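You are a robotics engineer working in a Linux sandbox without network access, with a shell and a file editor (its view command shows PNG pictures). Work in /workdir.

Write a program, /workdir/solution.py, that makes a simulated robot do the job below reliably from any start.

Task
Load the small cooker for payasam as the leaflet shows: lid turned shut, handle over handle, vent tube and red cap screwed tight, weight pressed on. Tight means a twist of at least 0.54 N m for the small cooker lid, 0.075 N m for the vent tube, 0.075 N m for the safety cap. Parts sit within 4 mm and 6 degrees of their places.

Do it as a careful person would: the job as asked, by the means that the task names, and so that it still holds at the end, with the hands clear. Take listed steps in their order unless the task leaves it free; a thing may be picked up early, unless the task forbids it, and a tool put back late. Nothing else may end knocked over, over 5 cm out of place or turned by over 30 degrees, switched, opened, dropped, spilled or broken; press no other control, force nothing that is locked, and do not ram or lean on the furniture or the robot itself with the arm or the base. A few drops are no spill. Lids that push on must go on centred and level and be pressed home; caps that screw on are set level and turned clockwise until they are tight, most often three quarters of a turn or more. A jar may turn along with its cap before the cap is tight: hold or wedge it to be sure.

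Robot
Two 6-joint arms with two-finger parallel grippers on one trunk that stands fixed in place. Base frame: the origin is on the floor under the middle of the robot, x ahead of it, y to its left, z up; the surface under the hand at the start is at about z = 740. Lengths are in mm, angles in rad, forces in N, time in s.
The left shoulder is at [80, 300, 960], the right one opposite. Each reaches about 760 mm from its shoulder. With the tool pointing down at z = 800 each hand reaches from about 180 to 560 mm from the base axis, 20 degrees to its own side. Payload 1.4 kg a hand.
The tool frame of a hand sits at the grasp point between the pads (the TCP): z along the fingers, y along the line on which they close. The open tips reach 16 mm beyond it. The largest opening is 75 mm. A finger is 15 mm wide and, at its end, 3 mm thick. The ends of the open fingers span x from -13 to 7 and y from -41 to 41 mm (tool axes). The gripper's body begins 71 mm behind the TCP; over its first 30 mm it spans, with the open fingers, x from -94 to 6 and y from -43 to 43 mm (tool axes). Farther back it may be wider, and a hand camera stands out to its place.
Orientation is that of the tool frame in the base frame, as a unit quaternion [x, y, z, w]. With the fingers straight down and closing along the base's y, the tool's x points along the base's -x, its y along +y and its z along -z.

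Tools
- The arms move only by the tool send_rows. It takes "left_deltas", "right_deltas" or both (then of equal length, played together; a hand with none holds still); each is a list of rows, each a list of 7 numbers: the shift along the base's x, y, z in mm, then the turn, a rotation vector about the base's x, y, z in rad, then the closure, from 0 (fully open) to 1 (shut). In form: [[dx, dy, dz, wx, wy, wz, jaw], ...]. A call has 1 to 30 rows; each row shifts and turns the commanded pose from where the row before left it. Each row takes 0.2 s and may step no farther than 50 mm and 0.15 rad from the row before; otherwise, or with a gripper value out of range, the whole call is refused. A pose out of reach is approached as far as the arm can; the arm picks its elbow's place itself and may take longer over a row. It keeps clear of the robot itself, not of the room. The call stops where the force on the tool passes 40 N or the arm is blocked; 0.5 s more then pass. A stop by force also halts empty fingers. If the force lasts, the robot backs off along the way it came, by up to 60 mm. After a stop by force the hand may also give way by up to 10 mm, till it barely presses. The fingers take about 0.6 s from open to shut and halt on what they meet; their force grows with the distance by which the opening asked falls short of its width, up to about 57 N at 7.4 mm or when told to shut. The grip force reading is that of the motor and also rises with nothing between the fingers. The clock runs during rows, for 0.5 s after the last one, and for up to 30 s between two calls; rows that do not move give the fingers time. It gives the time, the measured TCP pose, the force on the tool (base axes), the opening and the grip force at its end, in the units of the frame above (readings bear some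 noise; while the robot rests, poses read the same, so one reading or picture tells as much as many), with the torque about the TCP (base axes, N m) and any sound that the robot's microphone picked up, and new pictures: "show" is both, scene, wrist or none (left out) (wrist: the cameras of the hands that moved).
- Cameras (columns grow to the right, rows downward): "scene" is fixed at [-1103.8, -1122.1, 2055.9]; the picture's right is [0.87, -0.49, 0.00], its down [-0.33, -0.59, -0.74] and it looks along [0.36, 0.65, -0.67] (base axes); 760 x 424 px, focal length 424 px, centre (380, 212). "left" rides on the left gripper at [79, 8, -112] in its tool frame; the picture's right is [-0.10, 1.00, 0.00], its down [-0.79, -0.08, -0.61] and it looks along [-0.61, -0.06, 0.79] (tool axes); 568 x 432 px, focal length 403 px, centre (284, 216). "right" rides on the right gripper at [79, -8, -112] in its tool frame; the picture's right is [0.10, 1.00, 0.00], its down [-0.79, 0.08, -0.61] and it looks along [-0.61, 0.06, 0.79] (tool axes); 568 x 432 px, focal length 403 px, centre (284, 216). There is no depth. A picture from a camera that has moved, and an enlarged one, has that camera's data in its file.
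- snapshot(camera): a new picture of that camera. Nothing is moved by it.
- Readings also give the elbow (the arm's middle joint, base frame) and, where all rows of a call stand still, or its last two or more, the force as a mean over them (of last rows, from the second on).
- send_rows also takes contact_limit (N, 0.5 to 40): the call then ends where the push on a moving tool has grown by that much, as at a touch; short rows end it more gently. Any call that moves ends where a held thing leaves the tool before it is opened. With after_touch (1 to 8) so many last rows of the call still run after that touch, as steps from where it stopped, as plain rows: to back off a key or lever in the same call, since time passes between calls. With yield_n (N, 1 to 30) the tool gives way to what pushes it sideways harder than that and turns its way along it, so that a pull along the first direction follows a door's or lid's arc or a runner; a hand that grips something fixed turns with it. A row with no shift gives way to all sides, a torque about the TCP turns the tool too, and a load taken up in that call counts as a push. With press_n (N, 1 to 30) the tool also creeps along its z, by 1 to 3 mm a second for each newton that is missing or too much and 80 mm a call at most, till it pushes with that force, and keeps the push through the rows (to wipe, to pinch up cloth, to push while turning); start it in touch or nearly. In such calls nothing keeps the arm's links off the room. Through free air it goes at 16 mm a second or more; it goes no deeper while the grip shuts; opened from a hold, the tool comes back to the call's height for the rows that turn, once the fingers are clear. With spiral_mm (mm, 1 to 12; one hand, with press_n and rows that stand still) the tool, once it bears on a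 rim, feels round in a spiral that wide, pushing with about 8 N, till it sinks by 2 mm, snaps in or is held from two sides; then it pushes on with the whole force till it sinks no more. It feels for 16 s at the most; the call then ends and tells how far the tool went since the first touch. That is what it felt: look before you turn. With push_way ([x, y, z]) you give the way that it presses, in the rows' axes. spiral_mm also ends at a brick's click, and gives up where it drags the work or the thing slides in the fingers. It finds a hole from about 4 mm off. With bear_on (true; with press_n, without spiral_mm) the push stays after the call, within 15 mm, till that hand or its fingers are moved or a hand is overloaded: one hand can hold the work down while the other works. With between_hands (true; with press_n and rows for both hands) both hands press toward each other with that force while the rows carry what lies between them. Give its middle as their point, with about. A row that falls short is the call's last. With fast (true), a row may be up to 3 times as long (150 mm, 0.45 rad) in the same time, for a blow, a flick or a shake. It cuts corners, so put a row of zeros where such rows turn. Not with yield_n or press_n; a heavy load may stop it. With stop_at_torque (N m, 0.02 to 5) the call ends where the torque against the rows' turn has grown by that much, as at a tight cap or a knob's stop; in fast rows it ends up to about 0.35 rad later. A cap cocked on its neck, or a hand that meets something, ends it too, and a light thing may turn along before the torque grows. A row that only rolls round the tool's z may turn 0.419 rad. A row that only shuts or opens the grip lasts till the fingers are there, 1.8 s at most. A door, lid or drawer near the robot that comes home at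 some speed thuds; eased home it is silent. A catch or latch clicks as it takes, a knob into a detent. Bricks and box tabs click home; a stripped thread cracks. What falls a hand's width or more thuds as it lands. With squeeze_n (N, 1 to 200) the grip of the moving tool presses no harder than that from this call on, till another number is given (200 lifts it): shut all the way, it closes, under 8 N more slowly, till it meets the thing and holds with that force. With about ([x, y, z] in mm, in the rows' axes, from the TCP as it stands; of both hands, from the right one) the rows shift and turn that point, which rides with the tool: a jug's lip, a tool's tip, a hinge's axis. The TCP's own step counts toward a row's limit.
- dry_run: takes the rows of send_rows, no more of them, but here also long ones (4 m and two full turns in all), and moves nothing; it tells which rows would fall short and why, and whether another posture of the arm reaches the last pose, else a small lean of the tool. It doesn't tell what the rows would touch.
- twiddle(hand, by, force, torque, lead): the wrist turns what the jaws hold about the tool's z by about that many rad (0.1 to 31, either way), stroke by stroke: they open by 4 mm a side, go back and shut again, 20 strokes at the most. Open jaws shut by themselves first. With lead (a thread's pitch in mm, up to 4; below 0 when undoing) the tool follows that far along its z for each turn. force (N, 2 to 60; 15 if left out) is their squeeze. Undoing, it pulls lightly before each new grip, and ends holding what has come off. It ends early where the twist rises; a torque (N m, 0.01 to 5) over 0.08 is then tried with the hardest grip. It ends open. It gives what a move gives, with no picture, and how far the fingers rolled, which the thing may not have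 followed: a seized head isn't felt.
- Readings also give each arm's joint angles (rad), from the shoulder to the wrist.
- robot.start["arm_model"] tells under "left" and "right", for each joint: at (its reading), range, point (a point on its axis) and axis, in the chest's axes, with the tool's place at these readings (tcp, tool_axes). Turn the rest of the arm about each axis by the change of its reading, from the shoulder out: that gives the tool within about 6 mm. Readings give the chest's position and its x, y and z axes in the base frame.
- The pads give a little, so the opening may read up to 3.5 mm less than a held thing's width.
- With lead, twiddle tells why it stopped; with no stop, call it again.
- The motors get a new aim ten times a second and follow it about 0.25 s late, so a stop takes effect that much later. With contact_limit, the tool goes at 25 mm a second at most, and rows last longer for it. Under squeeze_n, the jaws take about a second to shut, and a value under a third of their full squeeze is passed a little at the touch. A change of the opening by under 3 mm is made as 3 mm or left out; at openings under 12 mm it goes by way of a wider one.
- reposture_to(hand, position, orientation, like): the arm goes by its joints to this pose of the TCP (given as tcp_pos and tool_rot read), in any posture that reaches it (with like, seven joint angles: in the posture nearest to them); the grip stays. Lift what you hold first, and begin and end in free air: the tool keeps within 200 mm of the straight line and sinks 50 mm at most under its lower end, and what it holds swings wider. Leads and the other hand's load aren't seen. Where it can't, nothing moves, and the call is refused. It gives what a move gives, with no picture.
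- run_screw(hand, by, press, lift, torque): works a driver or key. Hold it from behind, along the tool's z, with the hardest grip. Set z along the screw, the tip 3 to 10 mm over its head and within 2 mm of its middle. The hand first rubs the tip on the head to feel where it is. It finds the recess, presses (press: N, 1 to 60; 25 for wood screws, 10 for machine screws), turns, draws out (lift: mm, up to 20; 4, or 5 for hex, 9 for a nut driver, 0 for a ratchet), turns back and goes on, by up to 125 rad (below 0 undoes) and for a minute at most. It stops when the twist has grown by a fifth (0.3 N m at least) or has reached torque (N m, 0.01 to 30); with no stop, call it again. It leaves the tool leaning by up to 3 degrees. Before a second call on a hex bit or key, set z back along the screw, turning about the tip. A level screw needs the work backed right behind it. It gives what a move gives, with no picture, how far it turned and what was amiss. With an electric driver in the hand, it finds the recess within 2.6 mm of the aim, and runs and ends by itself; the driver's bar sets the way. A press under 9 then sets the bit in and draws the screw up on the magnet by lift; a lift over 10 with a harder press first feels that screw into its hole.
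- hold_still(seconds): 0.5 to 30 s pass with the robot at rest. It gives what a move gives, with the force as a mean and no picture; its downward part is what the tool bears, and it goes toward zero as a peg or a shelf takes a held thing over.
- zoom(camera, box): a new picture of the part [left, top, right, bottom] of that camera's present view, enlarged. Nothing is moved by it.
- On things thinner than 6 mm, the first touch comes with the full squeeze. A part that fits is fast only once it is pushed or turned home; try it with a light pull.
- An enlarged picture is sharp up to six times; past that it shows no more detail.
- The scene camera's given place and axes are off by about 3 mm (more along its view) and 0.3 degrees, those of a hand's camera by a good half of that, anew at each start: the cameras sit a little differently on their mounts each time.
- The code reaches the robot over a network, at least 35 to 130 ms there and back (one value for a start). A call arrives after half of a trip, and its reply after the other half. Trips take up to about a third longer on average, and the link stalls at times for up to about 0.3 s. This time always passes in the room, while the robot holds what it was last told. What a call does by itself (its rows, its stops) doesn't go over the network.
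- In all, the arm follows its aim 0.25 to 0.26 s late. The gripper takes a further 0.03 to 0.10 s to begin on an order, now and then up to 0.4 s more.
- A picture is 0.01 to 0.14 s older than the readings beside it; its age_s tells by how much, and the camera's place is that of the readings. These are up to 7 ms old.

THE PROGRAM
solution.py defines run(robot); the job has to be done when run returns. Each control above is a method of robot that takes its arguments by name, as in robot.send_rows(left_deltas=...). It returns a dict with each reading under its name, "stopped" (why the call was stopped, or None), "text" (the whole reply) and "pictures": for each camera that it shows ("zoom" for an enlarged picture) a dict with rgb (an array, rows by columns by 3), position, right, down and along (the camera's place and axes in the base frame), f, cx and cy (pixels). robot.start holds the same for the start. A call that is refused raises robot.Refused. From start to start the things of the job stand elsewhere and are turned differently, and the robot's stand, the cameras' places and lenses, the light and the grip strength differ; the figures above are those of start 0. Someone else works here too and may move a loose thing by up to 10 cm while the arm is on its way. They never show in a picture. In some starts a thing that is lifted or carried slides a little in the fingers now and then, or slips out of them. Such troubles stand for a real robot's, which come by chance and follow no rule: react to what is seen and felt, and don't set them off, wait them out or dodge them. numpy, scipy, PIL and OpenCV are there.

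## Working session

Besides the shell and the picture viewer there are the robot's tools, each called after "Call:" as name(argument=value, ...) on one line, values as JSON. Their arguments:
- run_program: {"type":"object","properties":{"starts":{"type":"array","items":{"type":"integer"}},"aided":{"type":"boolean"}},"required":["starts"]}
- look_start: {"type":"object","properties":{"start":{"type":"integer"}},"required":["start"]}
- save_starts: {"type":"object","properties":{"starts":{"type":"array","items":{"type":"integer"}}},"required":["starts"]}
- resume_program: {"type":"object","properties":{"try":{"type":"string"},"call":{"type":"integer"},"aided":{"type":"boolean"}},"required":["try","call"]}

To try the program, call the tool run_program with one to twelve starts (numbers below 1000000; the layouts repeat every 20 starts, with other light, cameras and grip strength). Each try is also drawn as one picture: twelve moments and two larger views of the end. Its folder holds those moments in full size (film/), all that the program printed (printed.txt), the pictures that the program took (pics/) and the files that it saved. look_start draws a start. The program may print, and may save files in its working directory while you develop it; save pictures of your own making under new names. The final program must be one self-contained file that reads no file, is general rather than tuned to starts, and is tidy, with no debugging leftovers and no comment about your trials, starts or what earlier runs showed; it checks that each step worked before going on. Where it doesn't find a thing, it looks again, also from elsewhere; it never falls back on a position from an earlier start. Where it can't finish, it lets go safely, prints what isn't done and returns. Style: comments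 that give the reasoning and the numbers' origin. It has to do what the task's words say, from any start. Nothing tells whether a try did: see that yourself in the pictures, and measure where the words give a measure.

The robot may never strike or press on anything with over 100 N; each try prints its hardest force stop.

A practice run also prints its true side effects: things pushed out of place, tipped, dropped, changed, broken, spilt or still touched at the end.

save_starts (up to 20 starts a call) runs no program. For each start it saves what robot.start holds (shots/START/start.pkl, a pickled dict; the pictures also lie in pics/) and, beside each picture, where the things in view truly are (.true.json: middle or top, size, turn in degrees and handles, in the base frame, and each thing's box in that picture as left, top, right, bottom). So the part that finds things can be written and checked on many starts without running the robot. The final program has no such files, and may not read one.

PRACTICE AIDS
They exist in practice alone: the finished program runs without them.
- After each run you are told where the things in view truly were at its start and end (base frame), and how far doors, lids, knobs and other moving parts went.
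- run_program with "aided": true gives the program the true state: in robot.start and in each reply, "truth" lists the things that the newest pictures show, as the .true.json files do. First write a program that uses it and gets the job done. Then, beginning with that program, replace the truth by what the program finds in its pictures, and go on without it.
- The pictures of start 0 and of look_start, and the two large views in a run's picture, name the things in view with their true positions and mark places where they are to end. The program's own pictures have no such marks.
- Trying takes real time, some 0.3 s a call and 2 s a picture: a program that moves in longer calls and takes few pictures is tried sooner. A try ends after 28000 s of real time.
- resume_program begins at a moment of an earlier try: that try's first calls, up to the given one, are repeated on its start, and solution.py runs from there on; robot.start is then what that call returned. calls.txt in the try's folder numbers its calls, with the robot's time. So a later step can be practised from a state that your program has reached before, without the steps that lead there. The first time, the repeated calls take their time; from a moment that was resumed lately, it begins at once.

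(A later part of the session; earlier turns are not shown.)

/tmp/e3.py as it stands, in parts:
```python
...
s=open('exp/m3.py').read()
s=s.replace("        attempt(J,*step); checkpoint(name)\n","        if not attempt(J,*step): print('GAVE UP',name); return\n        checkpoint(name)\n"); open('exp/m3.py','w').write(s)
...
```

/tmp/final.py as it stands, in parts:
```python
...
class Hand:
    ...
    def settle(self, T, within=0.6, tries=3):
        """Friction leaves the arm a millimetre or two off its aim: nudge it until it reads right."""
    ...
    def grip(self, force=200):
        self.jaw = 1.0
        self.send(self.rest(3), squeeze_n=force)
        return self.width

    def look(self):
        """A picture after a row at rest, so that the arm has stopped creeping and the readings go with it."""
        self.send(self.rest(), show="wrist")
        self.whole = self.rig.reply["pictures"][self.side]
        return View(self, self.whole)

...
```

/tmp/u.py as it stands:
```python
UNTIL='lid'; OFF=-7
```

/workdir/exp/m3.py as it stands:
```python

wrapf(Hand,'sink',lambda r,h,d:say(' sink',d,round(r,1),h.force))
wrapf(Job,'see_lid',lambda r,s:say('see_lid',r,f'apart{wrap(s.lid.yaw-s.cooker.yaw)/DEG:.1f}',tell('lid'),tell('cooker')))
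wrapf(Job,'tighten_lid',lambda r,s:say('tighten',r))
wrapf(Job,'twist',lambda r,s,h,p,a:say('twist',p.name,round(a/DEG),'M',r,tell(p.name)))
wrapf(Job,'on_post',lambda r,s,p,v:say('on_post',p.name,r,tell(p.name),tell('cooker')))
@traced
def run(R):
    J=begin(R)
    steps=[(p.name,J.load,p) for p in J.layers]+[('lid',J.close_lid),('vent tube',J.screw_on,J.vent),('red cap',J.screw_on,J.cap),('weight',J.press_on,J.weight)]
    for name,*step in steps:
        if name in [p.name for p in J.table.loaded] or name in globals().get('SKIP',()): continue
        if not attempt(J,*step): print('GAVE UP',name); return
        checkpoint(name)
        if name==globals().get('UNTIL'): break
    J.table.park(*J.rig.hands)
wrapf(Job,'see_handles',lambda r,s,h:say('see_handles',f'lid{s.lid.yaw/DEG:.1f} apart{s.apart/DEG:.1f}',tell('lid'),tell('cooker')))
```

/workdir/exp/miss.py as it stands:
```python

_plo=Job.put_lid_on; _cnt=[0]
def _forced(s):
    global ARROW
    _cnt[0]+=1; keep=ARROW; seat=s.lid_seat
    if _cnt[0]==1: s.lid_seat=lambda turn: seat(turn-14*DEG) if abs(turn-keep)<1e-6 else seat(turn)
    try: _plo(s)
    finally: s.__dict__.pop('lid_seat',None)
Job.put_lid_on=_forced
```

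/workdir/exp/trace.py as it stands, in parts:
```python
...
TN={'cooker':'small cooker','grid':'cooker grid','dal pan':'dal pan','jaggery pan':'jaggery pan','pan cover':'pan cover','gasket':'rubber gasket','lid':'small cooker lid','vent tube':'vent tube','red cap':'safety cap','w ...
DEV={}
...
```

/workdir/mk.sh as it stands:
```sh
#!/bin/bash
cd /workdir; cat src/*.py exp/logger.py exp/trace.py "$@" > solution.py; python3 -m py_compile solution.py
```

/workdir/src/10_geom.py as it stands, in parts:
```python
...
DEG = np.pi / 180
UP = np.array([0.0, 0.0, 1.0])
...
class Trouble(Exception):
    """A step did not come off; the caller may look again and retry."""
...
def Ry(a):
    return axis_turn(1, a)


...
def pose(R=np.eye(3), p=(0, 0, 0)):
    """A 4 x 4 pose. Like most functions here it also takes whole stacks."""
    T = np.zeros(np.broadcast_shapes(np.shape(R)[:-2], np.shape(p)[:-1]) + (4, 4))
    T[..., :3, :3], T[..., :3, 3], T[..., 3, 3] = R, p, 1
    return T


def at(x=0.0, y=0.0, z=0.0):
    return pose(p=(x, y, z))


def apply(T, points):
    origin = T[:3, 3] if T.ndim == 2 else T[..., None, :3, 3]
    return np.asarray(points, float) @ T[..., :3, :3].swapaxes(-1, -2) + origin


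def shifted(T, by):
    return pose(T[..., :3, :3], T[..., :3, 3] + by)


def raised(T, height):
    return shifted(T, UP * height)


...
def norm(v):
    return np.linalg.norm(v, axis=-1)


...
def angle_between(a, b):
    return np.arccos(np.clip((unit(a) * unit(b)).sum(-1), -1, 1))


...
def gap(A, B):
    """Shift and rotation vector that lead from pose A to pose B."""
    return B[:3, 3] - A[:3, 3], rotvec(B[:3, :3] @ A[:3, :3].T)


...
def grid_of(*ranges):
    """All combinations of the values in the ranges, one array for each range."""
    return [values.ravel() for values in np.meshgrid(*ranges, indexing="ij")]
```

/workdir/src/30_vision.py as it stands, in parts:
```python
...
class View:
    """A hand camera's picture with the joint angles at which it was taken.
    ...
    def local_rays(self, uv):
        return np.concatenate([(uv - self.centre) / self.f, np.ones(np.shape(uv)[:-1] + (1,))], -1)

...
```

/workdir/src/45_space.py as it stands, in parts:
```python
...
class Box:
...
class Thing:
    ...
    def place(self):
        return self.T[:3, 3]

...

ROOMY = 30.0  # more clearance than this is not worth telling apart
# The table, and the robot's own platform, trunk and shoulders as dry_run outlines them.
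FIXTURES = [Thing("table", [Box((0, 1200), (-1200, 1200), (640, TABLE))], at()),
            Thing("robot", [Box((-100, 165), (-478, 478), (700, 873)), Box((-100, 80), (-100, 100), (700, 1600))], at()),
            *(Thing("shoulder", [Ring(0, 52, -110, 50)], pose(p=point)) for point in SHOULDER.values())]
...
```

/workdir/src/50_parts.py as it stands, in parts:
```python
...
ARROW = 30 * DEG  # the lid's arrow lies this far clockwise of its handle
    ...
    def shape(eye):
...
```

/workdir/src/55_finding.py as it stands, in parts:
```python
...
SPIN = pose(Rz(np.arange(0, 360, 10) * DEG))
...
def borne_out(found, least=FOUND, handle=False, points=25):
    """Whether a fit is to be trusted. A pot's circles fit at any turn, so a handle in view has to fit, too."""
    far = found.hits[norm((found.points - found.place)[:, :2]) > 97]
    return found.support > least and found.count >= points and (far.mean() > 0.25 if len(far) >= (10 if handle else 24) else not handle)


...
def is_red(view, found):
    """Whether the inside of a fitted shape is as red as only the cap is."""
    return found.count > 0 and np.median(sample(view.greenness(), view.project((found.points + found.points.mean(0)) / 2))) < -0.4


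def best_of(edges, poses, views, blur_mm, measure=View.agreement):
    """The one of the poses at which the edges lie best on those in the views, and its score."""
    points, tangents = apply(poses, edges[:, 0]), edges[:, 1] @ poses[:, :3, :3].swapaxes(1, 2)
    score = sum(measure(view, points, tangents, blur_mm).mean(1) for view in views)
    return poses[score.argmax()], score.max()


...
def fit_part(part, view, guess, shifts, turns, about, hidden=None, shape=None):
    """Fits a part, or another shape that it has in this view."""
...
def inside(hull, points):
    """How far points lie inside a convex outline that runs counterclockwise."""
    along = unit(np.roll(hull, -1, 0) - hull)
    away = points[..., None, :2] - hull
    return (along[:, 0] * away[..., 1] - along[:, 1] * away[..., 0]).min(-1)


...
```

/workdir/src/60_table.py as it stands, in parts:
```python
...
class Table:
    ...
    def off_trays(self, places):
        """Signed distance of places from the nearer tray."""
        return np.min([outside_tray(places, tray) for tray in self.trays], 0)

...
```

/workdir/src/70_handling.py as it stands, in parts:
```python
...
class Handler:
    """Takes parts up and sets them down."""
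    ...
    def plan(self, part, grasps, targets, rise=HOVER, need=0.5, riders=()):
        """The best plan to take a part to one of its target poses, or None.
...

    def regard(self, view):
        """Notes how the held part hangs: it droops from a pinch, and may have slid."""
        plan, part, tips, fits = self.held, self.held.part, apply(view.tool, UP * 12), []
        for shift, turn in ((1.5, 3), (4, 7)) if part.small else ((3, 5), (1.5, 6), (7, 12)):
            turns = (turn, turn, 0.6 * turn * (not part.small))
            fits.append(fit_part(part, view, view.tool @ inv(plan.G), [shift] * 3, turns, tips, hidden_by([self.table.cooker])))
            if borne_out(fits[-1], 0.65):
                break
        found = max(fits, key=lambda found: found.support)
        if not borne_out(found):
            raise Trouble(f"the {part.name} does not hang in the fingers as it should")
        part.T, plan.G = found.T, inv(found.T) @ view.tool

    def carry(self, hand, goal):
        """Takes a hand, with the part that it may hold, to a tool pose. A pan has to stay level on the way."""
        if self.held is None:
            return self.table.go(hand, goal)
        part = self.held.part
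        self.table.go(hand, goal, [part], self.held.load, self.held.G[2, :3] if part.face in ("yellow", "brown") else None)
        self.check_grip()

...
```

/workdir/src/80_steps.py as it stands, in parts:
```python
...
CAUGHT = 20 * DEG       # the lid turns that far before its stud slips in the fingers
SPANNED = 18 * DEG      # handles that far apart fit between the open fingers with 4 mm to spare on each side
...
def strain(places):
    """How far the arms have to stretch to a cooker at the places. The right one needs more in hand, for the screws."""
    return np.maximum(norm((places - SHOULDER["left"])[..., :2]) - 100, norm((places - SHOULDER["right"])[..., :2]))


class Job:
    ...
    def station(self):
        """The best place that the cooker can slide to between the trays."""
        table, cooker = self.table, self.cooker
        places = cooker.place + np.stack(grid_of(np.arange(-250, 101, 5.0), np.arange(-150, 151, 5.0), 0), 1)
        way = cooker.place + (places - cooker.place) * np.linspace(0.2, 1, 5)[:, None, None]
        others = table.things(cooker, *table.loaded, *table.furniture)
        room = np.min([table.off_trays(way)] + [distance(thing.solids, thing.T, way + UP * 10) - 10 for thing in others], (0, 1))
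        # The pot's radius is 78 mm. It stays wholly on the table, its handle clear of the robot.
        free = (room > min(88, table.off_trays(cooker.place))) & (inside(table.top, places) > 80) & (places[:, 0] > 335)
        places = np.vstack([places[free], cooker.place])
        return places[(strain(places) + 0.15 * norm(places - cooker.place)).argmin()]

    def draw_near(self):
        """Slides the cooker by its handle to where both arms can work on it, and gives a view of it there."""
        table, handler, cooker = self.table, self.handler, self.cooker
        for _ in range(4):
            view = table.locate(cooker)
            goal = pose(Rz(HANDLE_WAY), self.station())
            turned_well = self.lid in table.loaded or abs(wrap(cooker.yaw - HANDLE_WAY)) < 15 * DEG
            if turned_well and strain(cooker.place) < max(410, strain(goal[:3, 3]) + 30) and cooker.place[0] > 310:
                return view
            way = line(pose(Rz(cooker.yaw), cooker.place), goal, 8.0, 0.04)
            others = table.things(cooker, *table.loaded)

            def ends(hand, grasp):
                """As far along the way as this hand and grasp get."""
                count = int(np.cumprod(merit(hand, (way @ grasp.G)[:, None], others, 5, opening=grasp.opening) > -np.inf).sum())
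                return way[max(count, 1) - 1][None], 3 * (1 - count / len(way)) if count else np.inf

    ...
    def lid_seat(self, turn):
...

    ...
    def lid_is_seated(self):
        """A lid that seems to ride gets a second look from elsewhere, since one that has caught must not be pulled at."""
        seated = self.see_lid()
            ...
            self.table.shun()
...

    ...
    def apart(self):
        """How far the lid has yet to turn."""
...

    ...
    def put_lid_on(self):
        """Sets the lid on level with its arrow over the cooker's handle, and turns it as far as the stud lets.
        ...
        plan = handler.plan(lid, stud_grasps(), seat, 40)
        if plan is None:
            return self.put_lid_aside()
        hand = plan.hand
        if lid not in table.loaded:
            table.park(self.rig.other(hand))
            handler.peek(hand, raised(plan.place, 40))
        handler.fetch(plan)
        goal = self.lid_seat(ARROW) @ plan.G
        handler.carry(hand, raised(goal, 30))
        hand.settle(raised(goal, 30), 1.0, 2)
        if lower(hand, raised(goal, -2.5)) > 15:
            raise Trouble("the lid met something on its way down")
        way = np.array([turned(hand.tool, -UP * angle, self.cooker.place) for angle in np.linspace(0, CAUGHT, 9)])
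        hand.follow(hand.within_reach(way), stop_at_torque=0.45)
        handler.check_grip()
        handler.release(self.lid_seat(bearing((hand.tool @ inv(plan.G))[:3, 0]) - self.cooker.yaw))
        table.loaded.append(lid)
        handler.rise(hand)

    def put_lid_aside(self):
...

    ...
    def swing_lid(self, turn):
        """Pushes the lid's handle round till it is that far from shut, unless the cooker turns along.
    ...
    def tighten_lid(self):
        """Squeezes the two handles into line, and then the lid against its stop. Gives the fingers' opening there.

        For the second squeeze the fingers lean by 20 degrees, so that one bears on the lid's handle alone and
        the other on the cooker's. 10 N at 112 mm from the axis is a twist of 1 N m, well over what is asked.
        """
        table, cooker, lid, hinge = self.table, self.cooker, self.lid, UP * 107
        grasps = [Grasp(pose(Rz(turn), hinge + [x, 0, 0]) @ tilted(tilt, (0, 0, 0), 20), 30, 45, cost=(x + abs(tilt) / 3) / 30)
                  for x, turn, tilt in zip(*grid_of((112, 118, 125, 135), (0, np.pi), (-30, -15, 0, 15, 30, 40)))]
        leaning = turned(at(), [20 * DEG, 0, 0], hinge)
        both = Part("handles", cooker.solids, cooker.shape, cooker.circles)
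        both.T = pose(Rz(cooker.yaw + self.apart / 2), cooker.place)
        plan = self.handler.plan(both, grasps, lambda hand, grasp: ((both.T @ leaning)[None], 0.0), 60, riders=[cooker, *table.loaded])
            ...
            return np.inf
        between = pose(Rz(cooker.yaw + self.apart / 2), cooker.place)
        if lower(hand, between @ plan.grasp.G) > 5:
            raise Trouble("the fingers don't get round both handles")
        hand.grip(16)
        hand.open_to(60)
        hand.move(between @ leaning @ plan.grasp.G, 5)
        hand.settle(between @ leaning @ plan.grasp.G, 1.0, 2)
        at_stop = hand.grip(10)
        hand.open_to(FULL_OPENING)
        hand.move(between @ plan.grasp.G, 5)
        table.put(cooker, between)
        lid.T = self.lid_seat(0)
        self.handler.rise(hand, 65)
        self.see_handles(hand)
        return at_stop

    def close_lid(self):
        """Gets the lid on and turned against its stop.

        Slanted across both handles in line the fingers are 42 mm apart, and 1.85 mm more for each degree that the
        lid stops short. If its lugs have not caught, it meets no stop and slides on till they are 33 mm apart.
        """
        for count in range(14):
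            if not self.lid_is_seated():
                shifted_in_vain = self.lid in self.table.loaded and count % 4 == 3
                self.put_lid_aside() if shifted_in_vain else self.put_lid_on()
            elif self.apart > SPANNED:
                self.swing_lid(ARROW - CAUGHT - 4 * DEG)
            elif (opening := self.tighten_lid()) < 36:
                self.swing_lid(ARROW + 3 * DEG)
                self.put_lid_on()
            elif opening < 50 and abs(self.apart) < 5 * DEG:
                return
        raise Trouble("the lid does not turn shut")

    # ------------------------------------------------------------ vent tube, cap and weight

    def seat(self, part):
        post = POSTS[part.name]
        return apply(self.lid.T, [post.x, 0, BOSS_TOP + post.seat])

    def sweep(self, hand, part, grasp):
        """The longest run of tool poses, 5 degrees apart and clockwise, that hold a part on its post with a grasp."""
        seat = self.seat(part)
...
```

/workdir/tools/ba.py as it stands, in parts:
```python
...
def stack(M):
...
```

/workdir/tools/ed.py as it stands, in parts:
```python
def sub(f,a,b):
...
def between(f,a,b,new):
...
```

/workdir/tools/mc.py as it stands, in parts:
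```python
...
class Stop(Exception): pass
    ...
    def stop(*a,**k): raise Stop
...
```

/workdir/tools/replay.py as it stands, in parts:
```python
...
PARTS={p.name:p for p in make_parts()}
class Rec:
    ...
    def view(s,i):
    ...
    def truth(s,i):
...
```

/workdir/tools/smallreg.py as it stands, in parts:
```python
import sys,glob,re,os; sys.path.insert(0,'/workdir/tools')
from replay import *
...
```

```bash
cd /workdir && cat > /tmp/e.py <<'E'
import sys; sys.path.insert(0,'/workdir/tools')
from ed import *
f='src/80_steps.py'
sub(f,'''        # The pot's radius is 78 mm. It stays wholly on the table, its handle clear of the robot.
        free = (room > min(88, table.off_trays(cooker.place))) & (inside(table.top, places) > 80) & (places[:, 0] > 335)
        places = np.vstack([places[free], cooker.place])
        return places[(strain(places) + 0.15 * norm(places - cooker.place)).argmin()]
''','''        # The pot's radius is 78 mm. It stays wholly on the table, and at x = 335 its handle clears the robot by 15 mm.
        free = (room > min(88, table.off_trays(cooker.place))) & (inside(table.top, places) > 80)
        places = np.vstack([places[free], cooker.place])
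        return places[(strain(places) + 0.15 * norm(places - cooker.place) + 20 * np.maximum(335 - places[:, 0], 0)).argmin()]
''')
sub(f,'''            if turned_well and strain(cooker.place) < max(410, strain(goal[:3, 3]) + 30) and cooker.place[0] > 310:
''','''            clear = cooker.place[0] > 310 and apply(cooker.T, cooker.corners)[:, 0].min() > PLATFORM + 4
            if turned_well and clear and strain(cooker.place) < max(410, strain(goal[:3, 3]) + 30):
''')
sub('src/45_space.py','''ROOMY = 30.0  # more clearance than this is not worth telling apart
# The table, and the robot's own platform, trunk and shoulders as dry_run outlines them.
''','''ROOMY = 30.0  # more clearance than this is not worth telling apart
# The table, and the robot's own platform, trunk and shoulders as dry_run outlines them.
PLATFORM = 165.0
''')
sub('src/45_space.py','Box((-100, 165), (-478','Box((-100, PLATFORM), (-478')
sub(f,'''the other on the cooker's. 10 N at 112 mm from the axis is a twist of 1 N m, well over what is asked.''',
'''the other on the cooker's. 14 N at 112 mm from the axis is a twist of 1.5 N m, well over what is asked.''')
sub(f,'at_stop = hand.grip(10)','at_stop = hand.grip(14)')
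between(f,'    def close_lid(self):','    # ------------------------------------------------------------ vent tube','''    def close_lid(self):
        """Gets the lid on and turned against its stop.

        Slanted across both handles in line the fingers are 43 mm apart, and 1.85 mm more for each degree that the
        lid stops short. If it meets no stop in time, it slides on till they are 33 mm apart. The stop lies 30 degrees
        from where the lid was set on, so a lid that stops in the wrong place has to come off and go on anew.
        """
        stops = []
        for count in range(14):
            if not self.lid_is_seated():
                shifted_in_vain = self.lid in self.table.loaded and count % 4 == 3
                self.put_lid_aside() if shifted_in_vain else self.put_lid_on()
            elif self.apart > SPANNED:
                self.swing_lid(ARROW - CAUGHT - 4 * DEG)
            else:
                stops.append(self.tighten_lid())
                if 36 < stops[-1] < 50 and abs(self.apart) < 5 * DEG:
                    return
                if stops[-1] <= 36 or np.isfinite(stops).sum() > 2:
                    self.swing_lid(ARROW + 3 * DEG)
                    self.put_lid_on()
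                    stops.clear()
        raise Trouble("the lid does not turn shut")

''')
sub(f,'''        goal = self.lid_seat(ARROW) @ plan.G
        handler.carry(hand, raised(goal, 30))
        hand.settle(raised(goal, 30), 1.0, 2)
''','''        handler.carry(hand, raised(self.lid_seat(ARROW) @ plan.G, 30))
        handler.regard(hand.look(), needed=False)  # it may have slid on the way
        goal = self.lid_seat(ARROW) @ plan.G
        hand.settle(raised(goal, 30), 1.0, 2)
''')
g='src/70_handling.py'
sub(g,'def regard(self, view):','def regard(self, view, needed=True):')
sub(g,'''        if not borne_out(found):
            raise Trouble(f"the {part.name} does not hang in the fingers as it should")
        part.T, plan.G = found.T, inv(found.T) @ view.tool
''','''        if borne_out(found):
            part.T, plan.G = found.T, inv(found.T) @ view.tool
        elif needed:
            raise Trouble(f"the {part.name} does not hang in the fingers as it should")
''')
E
python3 /tmp/e.py && grep -n "regard" exp/trace.py exp/logger.py; grep -h "regard lid\|regard.*lid" runs/0[56]*/log.txt | head -40
```

```text
# 319  fit regard lid l s0.74 n98 d[ 0.54  1.61 -0.41] tilt0.5 err[4.12 0.47 1.49]
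# 311  fit regard lid l s0.76 n104 d[ 0.29  0.95 -0.19] tilt0.5 err[ 3.33 -1.69  1.47]
# 334  fit regard lid l s0.72 n98 d[-1.24 -0.49  0.98] tilt1.8 err[ 2.11 -0.95  1.22]
# 389  fit regard lid l s0.76 n100 d[0.49 0.08 0.38] tilt0.5 err[ 1.92 -1.    1.31]
# 408  fit regard lid l s0.62 n104 d[1.16 0.   0.39] tilt1.3 err[4.42 0.39 1.73]
# 408  fit regard lid l s0.63 n107 d[ 1.25 -0.07  0.41] tilt1.4 err[4.52 0.32 1.74]
# 408  fit regard lid l s0.19 n37 d[-13.66   2.34  16.64] tilt25.2 err[-10.4    2.72  17.98]
# 424  fit regard lid l s0.71 n99 d[-0.28 -0.03  1.35] tilt1.3 err[1.79 1.26 1.67]
# 330  fit regard lid l s0.62 n111 d[ 0.13  0.39 -0.08] tilt0.3 err[3.25 2.46 1.64]
# 330  fit regard lid l s0.58 n104 d[0.25 0.28 0.03] tilt0.4 err[3.37 2.35 1.75]
# 330  fit regard lid l s0.58 n103 d[ 0.31  0.32 -0.04] tilt0.4 err[3.43 2.39 1.68]
# 321  fit regard lid l s0.58 n94 d[-0.19  0.54  0.16] tilt1.2 err[ 2.63 -1.61  1.14]
# 321  fit regard lid l s0.60 n98 d[0.08 0.37 0.14] tilt1.3 err[ 2.9  -1.78  1.12]
# 321  fit regard lid l s0.14 n29 d[ 6.4  -7.13 27.78] tilt23.7 err[ 9.22 -9.29 28.76]
# 350  fit regard lid l s0.66 n114 d[-2.03  0.05 -0.25] tilt1.3 err[ 4.4  -0.8   0.71]
# 342  fit regard lid l s0.62 n112 d[-0.4   0.17  0.35] tilt1.0 err[2.54 1.24 0.66]
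# 342  fit regard lid l s0.61 n108 d[-0.54  0.14  0.43] tilt1.0 err[2.4  1.21 0.75]
# 342  fit regard lid l s0.22 n48 d[ 8.41 -2.86 32.89] tilt30.5 err[11.35 -1.78 33.2 ]
# 285  fit regard lid l s0.73 n103 d[0.23 0.42 0.37] tilt0.9 err[ 2.8  -0.65  1.19]
# 346  fit regard lid l s0.60 n111 d[-0.55  0.06  0.31] tilt0.8 err[ 2.76 -2.01  1.  ]
# 346  fit regard lid l s0.59 n109 d[-0.5   0.11  0.29] tilt0.8 err[ 2.81 -1.96  0.98]
# 346  fit regard lid l s0.52 n96 d[-0.17  0.1   0.06] tilt0.7 err[ 3.14 -1.98  0.74]
# 297  fit regard lid l s0.74 n102 d[0.13 0.06 0.3 ] tilt0.7 err[4.25 0.61 1.12]
# 372  fit regard lid l s0.63 n99 d[-1.13 -0.04  0.34] tilt1.1 err[ 4.15 -1.31  0.69]
# 372  fit regard lid l s0.63 n99 d[-1.1  -0.05  0.34] tilt1.1 err[ 4.18 -1.32  0.68]
# 372  fit regard lid l s0.15 n30 d[-10.11   1.41  15.76] tilt26.6 err[-4.84  0.14 16.1 ]
# 317  fit regard lid l s0.72 n118 d[-0.48  0.06  0.09] tilt1.5 err[5.54 0.21 1.23]
# 401  fit regard lid l s0.70 n117 d[-1.26 -0.04  0.07] tilt1.8 err[ 4.58 -1.4   0.57]
# 301  fit regard lid l s0.45 n88 d[-0.08  0.31  0.36] tilt1.4 err[ 1.88 -0.06  2.86]
# 301  fit regard lid l s0.45 n89 d[-0.02  0.19  0.38] tilt1.3 err[ 1.95 -0.18  2.88]
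# 301  fit regard lid l s0.19 n40 d[-0.26  1.65 15.36] tilt13.9 err[ 1.7   1.28 17.86]
# 387  fit regard lid l s0.66 n119 d[-0.97  0.18 -0.69] tilt1.4 err[ 5.31 -0.8   1.19]
# 282  fit regard lid l s0.72 n97 d[0.22 0.92 0.15] tilt0.7 err[2.46 0.09 1.05]
# 519  fit regard lid l s0.62 n110 d[-0.09  0.22  0.94] tilt0.8 err[ 3.03 -0.54 -0.01]
# 519  fit regard lid l s0.60 n108 d[0.01 0.25 0.88] tilt0.8 err[ 3.13 -0.51 -0.07]
# 519  fit regard lid l s0.20 n41 d[  6.47 -10.35  27.51] tilt28.3 err[  9.59 -11.11  26.56]
# 453  fit regard lid l s0.64 n102 d[-2.01  0.26 -0.03] tilt2.1 err[3.33 0.41 1.37]
# 453  fit regard lid l s0.65 n103 d[-2.36  0.06  0.16] tilt2.2 err[2.98 0.21 1.56]
# 453  fit regard lid l s0.13 n25 d[ 4.57 -4.91 24.19] tilt26.0 err[ 9.9  -4.75 25.59]
# 358  fit regard lid l s0.76 n111 d[-1.75 -0.62  0.29] tilt1.6 err[ 1.96 -1.44  0.67]
```

```bash
cd /workdir && cat exp/trace.py | head -60; cat > exp/yaw.py <<'E'

_rg=Handler.regard
def _rg2(s,view,needed=True):
    G=s.held.G.copy(); _rg(s,view,needed); p=s.held.part
    if p.name=='lid':
        T=DEV['R'].truth; print('REGARD',needed,'dG',np.round(gap(inv(G),inv(s.held.G))[0],1),np.round(gap(inv(G),inv(s.held.G))[1]/DEG,1),'yaw',round(p.yaw/DEG,1),'true',T['small cooker lid']['yaw'],'cooker',round(s.table.cooker.yaw/DEG,1),T['small cooker']['yaw'])
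Handler.regard=_rg2
E
echo "UNTIL='lid'" > /tmp/u.py; ./mk.sh exp/state.py exp/yaw.py /tmp/u.py exp/m3.py
```

```text
import traceback, inspect as _inspect
TN={'cooker':'small cooker','grid':'cooker grid','dal pan':'dal pan','jaggery pan':'jaggery pan','pan cover':'pan cover','gasket':'rubber gasket','lid':'small cooker lid','vent tube':'vent tube','red cap':'safety cap','weight':'whistle weight'}
DEV={}
def tplace(name):
    t=DEV['R'].truth.get(TN[name])
    if t is None: return None
    c=np.array(t['centre'],float)
    return c-{'cooker':42.7,'lid':48}.get(name,0)*heading(t['yaw']*DEG)-UP*(t['size'][2]/2 if name not in('vent tube','red cap','weight') else 0)
def say(*a): DEV['R'].say(len(DEV['R'].log),*a)
def tell(name,rel=True):
    p=tplace(name)
    if p is None: return ''
    t=DEV['R'].truth[TN[name]]; c=tplace('cooker')
    return f"TRUE{p-(c if rel and name!='cooker' else 0)} y{t['yaw']:.0f} t{t['tilt']}"
def wrapf(owner,name,after):
    f=owner[name] if isinstance(owner,dict) else getattr(owner,name)
    def g(*a,**k):
        r=f(*a,**k); after(r,*a,**k); return r
    if isinstance(owner,dict): owner[name]=g
    else: setattr(owner,name,g)
def who(shape):
    return next((p.name for p in DEV['J'].table.parts if shape in(p.shape,p.slim)),{'holes':'grid'}.get(shape.__qualname__.split('.')[0],shape.__name__))
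def after_fit(r,shape,views,guess,*a,**k):
    caller=_inspect.stack()[2].function
    k=2
    while caller in('g','<lambda>','<genexpr>','fit_part','fit_turned','<dictcomp>','<listcomp>'): k+=1; caller=_inspect.stack()[k].function
    if caller in('find_large','calibrate_mount','find_small') or r.support<.3 and 'covered' in str(shape): return
    n=who(shape); e=''
    if n in TN and tplace(n) is not None:
        p=next(p for p in DEV['J'].table.parts if p.name==n); e=f"err{(apply(r.T,UP*p.height/2) if p.small else r.place)-tplace(n)}"
    say(' fit',caller,n,views[0].hand.side[0],f's{r.support:.2f} n{r.count} d{r.place-guess[:3,3]} tilt{angle_between(r.T[:3,2],UP)/DEG:.1f}',e)
    DEV['fits'].append((len(DEV['R'].log),n,r.T,guess,views[0].camera,r.support))
wrapf(globals(),'fit',after_fit)
wrapf(globals(),'fit_holes',lambda r,v,g,*a:after_fit(r,holes,[v],g))
def holes(): pass
wrapf(globals(),'find_small',lambda r,part,*a:say(' small',part.name,*((f's{r.support:.2f} n{r.count} tilt{angle_between(r.T[:3,2],UP)/DEG:.0f}','err',None if tplace(part.name) is None else apply(r.T,UP*part.height/2)-tplace(part.name)) if r else ())))
wrapf(globals(),'find_large',lambda r,part,*a:say(' large',part.name,r and f's{r.support:.2f} err{None if tplace(part.name) is None else r.place-tplace(part.name)}'))
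wrapf(globals(),'calibrate',lambda r,*a:say('calib',round(r[1],2)))
wrapf(globals(),'lower',lambda r,h,*a:say(' lower',round(r,1),h.force))
wrapf(Hand,'grip',lambda r,h,*a:say(' grip',r,h.force))
wrapf(Handler,'plan',lambda r,s,part,*a,**k:say('plan',part.name,r and f'{r.hand.side} {r.good:.2f} pick{r.pick[:3,3].round()} z{r.pick[:3,2]} place{r.place[:3,3].round()} z{r.place[:3,2]} w{r.grasp.width}'))
wrapf(Job,'inspect',lambda r,s,part,*a:say('inspect',part.name,r,*((part.place-s.cooker.place,tell(part.name)) if r else ())))
_Tinit=Trouble.__init__
def _ti(s,*a): _Tinit(s,*a); say('TROUBLE',*a)
Trouble.__init__=_ti
_Jinit=Job.__init__
def _ji(s,robot): _Jinit(s,robot); DEV['J']=s
Job.__init__=_ji
def state_of(J):
    t=J.table
    return dict(cal=[(h.offsets,h.stand,h.mount,h.drift,h.jaw) for h in J.rig.hands],T=[p.T for p in t.parts],loaded=[p.name for p in t.loaded],trays=t.trays,top=t.top,
        leaflet=t.leaflet and (t.leaflet.solids[0].low,t.leaflet.solids[0].high,t.leaflet.T))
def checkpoint(name):
    DEV['cp'][name]=(len(DEV['R'].log),pickle.dumps(state_of(DEV['J']))); say('CHECKPOINT',name)
def begin(R):
    J=Job(R); t=J.table
    if 'STATE' not in globals():
        attempt(J,t.survey); checkpoint('survey'); return J
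```

Call:
resume_program(try="067_start216", call=251, aided=true)

```text
start 216: the program ran to its end; ended at 727 s after 80 calls; force stops 0; side effects: none; picture: runs/071_start216/film.png
truly, at the start (base frame, mm): small cooker middle [395.0, -132.0, 801.0], turned -178.0 degrees; cooker grid middle [514.0, 56.0, 753.0], turned 85.0 degrees; dal pan middle [320.0, -323.0, 762.0], turned 91.0 degrees; jaggery pan middle [470.0, -319.0, 762.0], turned 91.0 degrees; pan cover middle [305.0, 55.0, 757.0], turned 90.0 degrees; rubber gasket middle [438.0, -525.0, 749.0], turned 9.0 degrees; small cooker lid middle [390.0, 275.0, 769.0], turned 0.0 degrees; vent tube middle [471.0, -399.0, 754.0], turned 103.0 degrees; safety cap middle [221.0, -267.0, 747.0], turned -180.0 degrees; whistle weight middle [281.0, -557.0, 756.0], turned -52.0 degrees; green tray middle [385.0, 195.0, 746.0], turned -90.0 degrees; green tray middle [398.0, -461.0, 746.0], turned -89.0 degrees
truly, at the end (base frame, mm): small cooker middle [308.0, -85.0, 801.0], turned 142.0 degrees; small cooker lid middle [304.0, -82.0, 877.0], turned 142.0 degrees; vent tube middle [470.0, -399.0, 754.0], turned -166.0 degrees; safety cap middle [221.0, -267.0, 747.0], turned -180.0 degrees; whistle weight middle [279.0, -559.0, 757.0], turned -142.0 degrees; green tray middle [398.0, -461.0, 746.0], turned -89.0 degrees; green tray middle [385.0, 195.0, 746.0], turned -90.0 degrees
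REGARD True dG [ 0.3  0.2 -0.7] [-0.1 -0.2  0.5] yaw 0.8 true 0.0 cooker 140.1 140.0
REGARD False dG [ 0.5  0.1 -0.5] [ 0.1 -0.1  0.6] yaw 169.9 true 170.0 cooker 140.1 140.0
```

```bash
cd /workdir && sed -i 's/turn-14\*DEG/turn-9*DEG/' exp/miss.py && ./mk.sh exp/state.py exp/yaw.py exp/miss.py /tmp/u.py exp/m3.py && cat > /tmp/sm3.py <<'E'
import sys,glob,re,os,pickle; sys.path.insert(0,'/workdir/tools')
from replay import *
import time
def variant(part, view, near, floor):
    shifts = np.stack(grid_of(np.arange(-21, 22, 1.5), np.arange(-21, 22, 1.5), 0), 1)
    centre = pose(p=near * [1, 1, 0] + UP * (floor + part.radius))
    def placed(T): return best_of(part.shape(apply(inv(T), view.eye))[::2], shifted(T, shifts), [view], 1.0, View.closeness)
    def refit(T): return fit_part(part, view, T, (1.5, 1.5, 3), (3, 3, 5), apply(T, UP * part.height / 2))
    guesses=[placed(raised(centre, -part.radius))]
    for tilt in part.lies:
        guesses+=sorted(map(placed,centre@SPIN@pose(Ry(tilt*DEG))@at(z=-0.35*part.height)),key=lambda g:-g[1])[:3]
    fits=sorted((refit(T) for T,_ in guesses),key=lambda f:-f.support)
    first=fits[0].support
    more=[refit(f.T) for f in fits[:3]]
    best=max(fits[:1]+more,key=lambda f:f.support)
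    return first,best
rows=[l.split() for l in open('/tmp/reg.txt')]
runs=sorted({r[0] for r in rows})[int(sys.argv[1])::2]
for run in runs:
    r=Rec(run)
    for row in [x for x in rows if x[0]==run]:
        i=int(row[1]); n={'vent':'vent tube','weight':'weight'}[row[2]]
        v=r.view(i); t=r.truth(i); ray=v.camera[:3,:3]@v.local_rays(np.array(v.pixels.shape[1::-1])/2); near=v.eye+ray*(752-v.eye[2])/ray[2]
        x=t.get(TN[n]); there=row[3]=='there'
        a,f=variant(PARTS[n],v,near,744.)
        print(*row[:6],f'{a:.2f} {f.support:.2f}',int(is_red(v,f)),f.count,*((f'{angle_between(f.T[:3,2],UP)/DEG:.0f}',x['tilt']) if there else ()),flush=True)
E
(OMP_NUM_THREADS=1 nohup python3 /tmp/sm3.py 0 > /tmp/reg_a.txt 2>&1 &) ; (OMP_NUM_THREADS=1 nohup python3 /tmp/sm3.py 1 > /tmp/reg_b.txt 2>&1 &) ; sleep 1
```

```text
(no output)
```

Call:
resume_program(try="067_start216", call=251, aided=true)

```text
start 216: the program ran to its end; ended at 1347 s after 351 calls; force stops 0; side effects: none; picture: runs/072_start216/film.png
truly, at the start (base frame, mm): small cooker middle [395.0, -132.0, 801.0], turned -178.0 degrees; cooker grid middle [514.0, 56.0, 753.0], turned 85.0 degrees; dal pan middle [320.0, -323.0, 762.0], turned 91.0 degrees; jaggery pan middle [470.0, -319.0, 762.0], turned 91.0 degrees; pan cover middle [305.0, 55.0, 757.0], turned 90.0 degrees; rubber gasket middle [438.0, -525.0, 749.0], turned 9.0 degrees; small cooker lid middle [390.0, 275.0, 769.0], turned 0.0 degrees; vent tube middle [471.0, -399.0, 754.0], turned 103.0 degrees; safety cap middle [221.0, -267.0, 747.0], turned -180.0 degrees; whistle weight middle [281.0, -557.0, 756.0], turned -52.0 degrees; green tray middle [385.0, 195.0, 746.0], turned -90.0 degrees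; green tray middle [398.0, -461.0, 746.0], turned -89.0 degrees
truly, at the end (base frame, mm): small cooker middle [305.0, -122.0, 801.0], turned 167.0 degrees; small cooker lid middle [305.0, -108.0, 877.0], turned 150.0 degrees; vent tube middle [470.0, -399.0, 754.0], turned -166.0 degrees; safety cap middle [221.0, -267.0, 747.0], turned -180.0 degrees; whistle weight middle [279.0, -559.0, 757.0], turned -142.0 degrees; green tray middle [385.0, 195.0, 746.0], turned -90.0 degrees; green tray middle [398.0, -461.0, 746.0], turned -89.0 degrees
REGARD True dG [ 0.2 -0.1 -0.7] [ 0.3 -0.1  0.6] yaw 0.6 true 0.0 cooker 140.2 140.0
REGARD False dG [ 0.5  0.3 -0.4] [ 0.  -0.1  0.6] yaw 161.0 true 161.0 cooker 140.2 140.0
Trouble: the lid is not where it was.
Trouble: the lid is not where it was.
Trouble: the lid is not where it was.
Trouble: the fingers don't get round both handles.
Trouble: the fingers don't get round both handles.
Trouble: the fingers don't get round both handles.
GAVE UP lid
```

```bash
cd /workdir; wc -l /tmp/reg_a.txt /tmp/reg_b.txt; pgrep -f sm3.py; grep '^#' runs/072_start216/log.txt | cut -c1-190 | head -130
```

```text
  256 /tmp/reg_a.txt
  222 /tmp/reg_b.txt
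  478 total
# 6  fit fit_large lid l s0.72 n178 d[-1.9  -0.48 -0.64] tilt0.0 err[ 0.25 -0.06 -0.64]
# 6  fit fit_large lid l s0.71 n175 d[-1.88 -0.42 -0.48] tilt0.3 err[ 0.27  0.01 -0.48]
# 6  fit on_cooker lid l s0.71 n176 d[-0.01 -0.05 -0.12] tilt0.3 err[ 0.24 -0.11 -0.12]
# 6 see_lid False apart-140.0 TRUE[  0.29 385.45   4.  ] y0 t0 TRUE[ 341.71 -110.45  740.  ] y140 t0
# 10  fit fit_large cooker r s0.43 n37 d[-0.71 -3.61 -2.83] tilt0.0 err[ 2.17 -6.08 -2.83]
# 10  fit fit_large covered_shape r s0.70 n148 d[-0.84  0.99 -0.69] tilt0.0 
# 10  fit inspect gasket r s0.85 n236 d[-0.58 -0.92 -0.94] tilt0.4 err[ 1.17 -1.84 -0.44]
# 10  fit inspect gasket r s0.85 n236 d[-0.63 -0.93 -0.99] tilt0.4 err[ 1.12 -1.86 -0.49]
# 10 inspect gasket True [ -0.58  -0.92 115.06] TRUE[  0.29  -0.55 115.5 ] y-154 t0
# 10 plan lid left 1.68 pick[342. 271. 803.] z[-0.    0.41 -0.91] place[ 345. -108.  911.] z[-0.13 -0.38 -0.91] w7.8
# 13  fit fit_large body l s0.70 n58 d[-1.53  0.58 -1.22] tilt0.0 
# 13  fit fit_large body l s0.80 n330 d[-1.09  1.82 -0.45] tilt0.0 
# 17  fit fit_large lid l s0.68 n114 d[2.02 0.17 0.91] tilt0.0 err[2.28 0.11 0.91]
# 17  fit fit_large lid l s0.68 n110 d[ 2.03 -0.51  0.48] tilt0.8 err[ 2.28 -0.56  0.48]
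# 19  fit fit_large lid l s0.66 n113 d[-0.29  0.29 -0.14] tilt0.0 err[ 1.98  0.41 -0.14]
# 19  fit fit_large lid l s0.73 n122 d[-0.29 -0.22 -0.11] tilt0.2 err[ 1.99 -0.1  -0.11]
# 22  lower 0.8 [-1.   0.   1.2]
# 23  sink 3 1.6 [ 0.8 -0.8  6.8]
# 24  grip 6.7 [-1.  -1.3  7. ]
# 26  fit regard lid l s0.59 n102 d[ 0.1  -0.2   0.59] tilt0.3 err[1.64 0.24 0.69]
# 26  fit regard lid l s0.66 n111 d[ 0.08 -0.51  0.55] tilt0.4 err[ 1.62 -0.08  0.65]
# 29  fit regard lid l s0.70 n118 d[0.43 0.47 0.21] tilt1.1 err[1.16 1.16 1.11]
# 34  lower 2.8 [ 3.  -3.   0.7]
# 42  fit on_cooker lid r s0.53 n120 d[ 1.31 -2.59 -0.29] tilt0.6 err[ 1.12 -2.17 -0.29]
# 42  fit on_cooker lid r s0.68 n160 d[0.01 0.01 0.11] tilt0.7 err[ 1.13 -2.17 -0.17]
# 42 see_lid True apart15.9 TRUE[  0.14  -0.08 112.  ] y156 t0 TRUE[ 342.71 -110.45  740.  ] y140 t0
# 42 plan handles right -1.16 pick[249. -54. 843.] z[ 0.  0. -1.] place[249. -55. 844.] z[-0.18 -0.29 -0.94] w30
# 46  fit fit_large lid r s0.53 n67 d[2.02 1.27 1.18] tilt0.0 err[ 3.14 -0.89  1.18]
# 46  fit see_handles <lambda> r s0.77 n41 d[-0.36 -0.36 -0.23] tilt0.0 
# 46 see_handles lid156.9 apart16.5 TRUE[  0.14  -0.08 112.  ] y156 t0 TRUE[ 342.71 -110.45  740.  ] y140 t0
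# 50  lower 1.0 [ 0.3 -0.1  0.1]
# 51  grip 31.8 [1.8 2.  0.1]
# 55  grip 34.0 [ 0.6  2.1 -0.1]
# 59  fit fit_large lid r s0.61 n76 d[-2.15 -3.82 -0.54] tilt0.0 err[ 2.54 -0.03 -0.54]
# 59  fit see_handles <lambda> r s0.74 n20 d[ 0.01 -0.   -0.03] tilt0.0 
# 59 see_handles lid141.6 apart-4.9 TRUE[ -0.1   -1.33 112.  ] y141 t0 TRUE[ 341.4  -113.88  740.  ] y146 t0
# 59 tighten 34.0
# 59 plan lid right 3.00 pick[234. -28. 876.] z[ 0. -0. -1.] place[ 203. -114.  876.] z[ 0.  0. -1.] w30.0
# 63  fit fit_large lid r s0.60 n68 d[ 1.48 -1.34 -0.6 ] tilt0.0 err[ 4.02 -1.37 -0.6 ]
# 63  fit see_handles <lambda> r s0.82 n28 d[-0.15 -0.11 -0.06] tilt0.0 
# 63 see_handles lid141.4 apart-4.7 TRUE[ -0.1   -1.33 112.  ] y141 t0 TRUE[ 341.4  -113.88  740.  ] y146 t0
# 68  lower 0.7 [-0.2  0.7  0.2]
# 73  fit fit_large lid r s0.60 n67 d[-7.9  -2.11  1.35] tilt0.0 err[ 2.6  -0.5   1.35]
# 73  fit see_handles <lambda> r s0.59 n35 d[0.08 0.25 1.15] tilt0.0 
# 73 see_handles lid175.4 apart20.1 TRUE[  0.12  -0.14 112.  ] y175 t0 TRUE[ 334.7  -118.05  740.  ] y155 t0
# 73 plan lid right 2.44 pick[ 337. -119.  910.] z[-0.  0. -1.] place[ 337. -119.  910.] z[ 0.  0. -1.] w7.8
# 76  fit fit_large lid r s0.52 n108 d[-0.32 -1.06  1.27] tilt0.0 err[ 2.28 -1.56  1.27]
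# 78  fit fit_large lid r s0.44 n88 d[ 0.65 -0.09  1.32] tilt0.0 err[ 2.93 -1.64  1.32]
# 78 TROUBLE the lid is not where it was
# 83  fit on_cooker lid r s0.75 n181 d[-1.85 -1.19  0.15] tilt0.3 err[ 0.43 -2.75  0.15]
# 83 see_lid True apart19.9 TRUE[  0.12  -0.14 112.  ] y175 t0 TRUE[ 334.7  -118.05  740.  ] y155 t0
# 83 plan lid right 2.85 pick[ 198. -108.  876.] z[-0.26  0.02 -0.97] place[205. -75. 876.] z[-0.24  0.09 -0.97] w30.0
# 86  fit fit_large lid r s0.65 n73 d[ 1.17  1.59 -0.38] tilt0.0 err[ 1.6  -1.16 -0.38]
# 86  fit see_handles <lambda> r s0.71 n41 d[-0.04  0.04  1.01] tilt0.0 
# 86 see_handles lid175.5 apart20.0 TRUE[  0.12  -0.14 112.  ] y175 t0 TRUE[ 334.7  -118.05  740.  ] y155 t0
# 91  lower 0.5 [-1.9 -1.1 -0.1]
# 96  fit fit_large lid r s0.65 n74 d[-0.12  0.63  2.09] tilt0.0 err[ 1.93 -0.29  2.09]
# 96  fit see_handles <lambda> r s0.41 n16 d[-0.13 -0.39 -0.45] tilt0.0 
# 96 see_handles lid165.9 apart10.4 TRUE[ -0.33  -0.38 112.  ] y165 t0 TRUE[ 334.7  -118.05  740.  ] y155 t0
# 99  fit on_cooker lid r s0.67 n160 d[-1.18 -1.8  -0.8 ] tilt0.5 err[ 0.76 -2.09 -0.8 ]
# 99 see_lid True apart9.4 TRUE[ -0.33  -0.38 112.  ] y165 t0 TRUE[ 334.7  -118.05  740.  ] y155 t0
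# 99 plan handles right -1.46 pick[230. -83. 843.] z[ 0.  0. -1.] place[230. -84. 844.] z[-0.12 -0.32 -0.94] w30
# 103  fit fit_large lid r s0.50 n62 d[ 2.47  1.5  -0.43] tilt0.0 err[ 3.22 -0.59 -0.43]
# 103  fit see_handles <lambda> r s0.51 n19 d[-0.1  -0.2  -0.14] tilt0.0 
# 103 see_handles lid165.9 apart11.0 TRUE[ -0.33  -0.38 112.  ] y165 t0 TRUE[ 334.7  -118.05  740.  ] y155 t0
# 107  lower 1.1 [0.1 0.  1.1]
# 108  grip 32.2 [-0.7  2.3  0. ]
# 113  grip 34.8 [ 2.1  2.7 -0.6]
# 117  fit fit_large lid r s0.56 n64 d[ 1.69 -1.94  1.44] tilt0.0 err[ 3.89 -1.42  1.44]
# 117  fit see_handles <lambda> r s0.61 n17 d[-0.08 -0.12  0.11] tilt0.0 
# 117 see_handles lid151.9 apart-4.1 TRUE[  0.37  -0.17 112.  ] y152 t0 TRUE[ 335.01 -119.37  740.  ] y156 t0
# 117 tighten 34.8
# 117 plan lid right 3.00 pick[215. -55. 876.] z[-0.  0. -1.] place[ 201. -143.  876.] z[ 0.  0. -1.] w30.0
# 121  fit fit_large lid r s0.61 n69 d[-2.44  1.91  2.55] tilt0.0 err[1.45 0.49 2.55]
# 121  fit see_handles <lambda> r s0.88 n30 d[ 0.05 -0.01  0.1 ] tilt0.0 
# 121 see_handles lid152.5 apart-3.5 TRUE[  0.37  -0.17 112.  ] y152 t0 TRUE[ 335.01 -119.37  740.  ] y156 t0
# 126  lower 0.9 [ 0.3 -0.1  0.9]
# 131  fit fit_large lid r s0.57 n64 d[ 0.28 -3.36  0.06] tilt0.0 err[ 1.38 -2.42  0.06]
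# 131  fit see_handles <lambda> r s0.80 n43 d[0.25 0.15 0.91] tilt0.0 
# 131 see_handles lid-174.2 apart30.6 TRUE[  0.73  -0.61 112.  ] y-174 t0 TRUE[ 335.01 -119.37  740.  ] y156 t0
# 131 plan lid right 2.39 pick[ 337. -123.  910.] z[ 0.  0. -1.] place[ 337. -123.  910.] z[ 0.  0. -1.] w7.8
# 134  fit fit_large lid r s0.48 n110 d[ 0.7   1.66 -1.91] tilt0.0 err[ 2.08 -0.76 -1.91]
# 134 TROUBLE the lid is not where it was
# 172  large lid s0.48 err[ 0.47 -0.96 -4.17]
# 177  small vent tube
# 177  small weight s0.64 n117 tilt88 err [ 4.24  1.45 -4.52]
# 181  small vent tube s0.58 n111 tilt90 err [ 2.58  1.65 -0.72]
# 185  small red cap s0.53 n54 tilt3 err [ 2.67 -0.84 -0.99]
# 188  fit on_cooker lid r s0.76 n188 d[ 1.15 -0.48 -0.52] tilt0.2 err[ 1.61 -1.45 -0.52]
# 188 see_lid True apart30.2 TRUE[  0.73  -0.61 112.  ] y-174 t0 TRUE[ 335.01 -119.37  740.  ] y156 t0
# 188 plan lid right 3.00 pick[ 198. -135.  876.] z[ 0.  0. -1.] place[204. -77. 876.] z[ 0.  0. -1.] w30.0
# 191  fit fit_large lid r s0.64 n72 d[ 0.38  0.86 -2.37] tilt0.0 err[ 2.   -0.58 -2.37]
# 191  fit see_handles <lambda> r s0.73 n40 d[0.13 0.01 0.96] tilt0.0 
# 191 see_handles lid-174.0 apart30.6 TRUE[  0.73  -0.61 112.  ] y-174 t0 TRUE[ 335.01 -119.37  740.  ] y156 t0
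# 196  lower 0.5 [ 0.2 -0.3  0.1]
# 201  fit fit_large lid r s0.65 n73 d[-2.18  1.36  3.22] tilt0.0 err[ 0.41 -0.97  3.22]
# 201  fit see_handles <lambda> r s0.56 n19 d[-0.09 -0.46 -0.21] tilt0.0 
# 201 see_handles lid163.4 apart7.6 TRUE[  0.13   1.14 112.  ] y164 t0 TRUE[ 335.01 -119.37  740.  ] y156 t0
# 204  fit on_cooker lid r s0.73 n184 d[ 2.7  -2.44 -1.2 ] tilt0.2 err[ 3.11 -3.41 -1.2 ]
# 204 see_lid True apart7.4 TRUE[  0.13   1.14 112.  ] y164 t0 TRUE[ 335.01 -119.37  740.  ] y156 t0
# 204 plan handles left -1.41 pick[222. -78. 843.] z[ 0.24 -0.09 -0.97] place[221. -79. 844.] z[ 0.13 -0.4  -0.91] w30
# 208  fit fit_large lid l s0.57 n100 d[-4.24  3.58  1.22] tilt0.0 err[-1.13  0.17  1.22]
# 208  fit see_handles <lambda> l s0.71 n17 d[ 0.02 -0.26  0.21] tilt0.0 
# 208 see_handles lid163.3 apart7.7 TRUE[  0.13   1.14 112.  ] y164 t0 TRUE[ 335.01 -119.37  740.  ] y156 t0
# 212  lower 1.4 [0.4 0.8 0.5]
# 213  grip 30.7 [1.  1.5 0.4]
# 217  grip 34.8 [-0.6  2.4  0.4]
# 221  fit fit_large lid l s0.62 n85 d[ 0.39 -0.74  1.66] tilt0.0 err[-0.58  1.47  1.66]
# 221  fit see_handles <lambda> l s0.85 n22 d[0.1  0.03 0.22] tilt0.0 
# 221 see_handles lid151.6 apart-4.2 TRUE[ -0.03  -0.9  112.  ] y151 t0 TRUE[ 335.01 -119.37  740.  ] y156 t0
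# 221 tighten 34.8
# 221 plan lid right 3.00 pick[211. -52. 876.] z[-0. -0. -1.] place[ 196. -140.  876.] z[ 0.  0. -1.] w30.0
# 225  fit fit_large lid r s0.68 n77 d[ 1.15 -0.57  1.38] tilt0.0 err[0.57 0.9  1.38]
# 225  fit see_handles <lambda> r s0.88 n30 d[0.15 0.13 0.1 ] tilt0.0 
# 225 see_handles lid151.8 apart-4.1 TRUE[ -0.03  -0.9  112.  ] y151 t0 TRUE[ 335.01 -119.37  740.  ] y156 t0
# 230  lower 0.6 [-1.   0.5  0.9]
# 235  fit fit_large lid r s0.35 n43 d[ 12.22 -14.42  -0.95] tilt0.0 err[ 1.24 -2.11 -0.95]
# 235  fit fit_large lid r s0.65 n79 d[-0.3  -0.01  0.39] tilt0.0 err[ 0.94 -2.12 -0.56]
# 235  fit see_handles <lambda> r s0.10 n4 d[0.03 0.06 0.26] tilt0.0 
# 235 see_handles lid171.7 apart33.0 TRUE[ -0.23   0.2  112.  ] y172 t0 TRUE[ 346.77 -131.88  740.  ] y168 t0
# 235 plan lid right 2.44 pick[ 347. -134.  910.] z[-0. -0. -1.] place[ 347. -134.  910.] z[ 0.  0. -1.] w7.8
# 238  fit fit_large lid r s0.47 n98 d[ 2.01  0.17 -2.65] tilt0.0 err[ 2.94 -1.94 -2.65]
# 242  fit fit_large lid r s0.42 n83 d[ 0.45  0.43 -2.02] tilt0.0 err[ 3.4  -1.51 -2.02]
# 242 TROUBLE the lid is not where it was
# 246  fit on_cooker lid r s0.66 n142 d[-0.36  0.47 -2.27] tilt0.8 err[ 2.58 -1.47 -2.27]
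# 246 see_lid True apart33.0 TRUE[ -0.23   0.2  112.  ] y172 t0 TRUE[ 346.77 -131.88  740.  ] y168 t0
# 246 plan lid right 3.00 pick[ 210. -113.  876.] z[ 0.  0. -1.] place[235. -52. 876.] z[ 0.  0. -1.] w30.0
# 250  fit fit_large lid r s0.67 n76 d[-1.73 -0.88  0.4 ] tilt0.0 err[ 0.85 -2.35  0.4 ]
# 250  fit see_handles <lambda> r s0.79 n11 d[-0.02 -0.08 -0.07] tilt0.0 
# 250 see_handles lid171.2 apart33.0 TRUE[ -0.23   0.2  112.  ] y172 t0 TRUE[ 346.77 -131.88  740.  ] y168 t0
```

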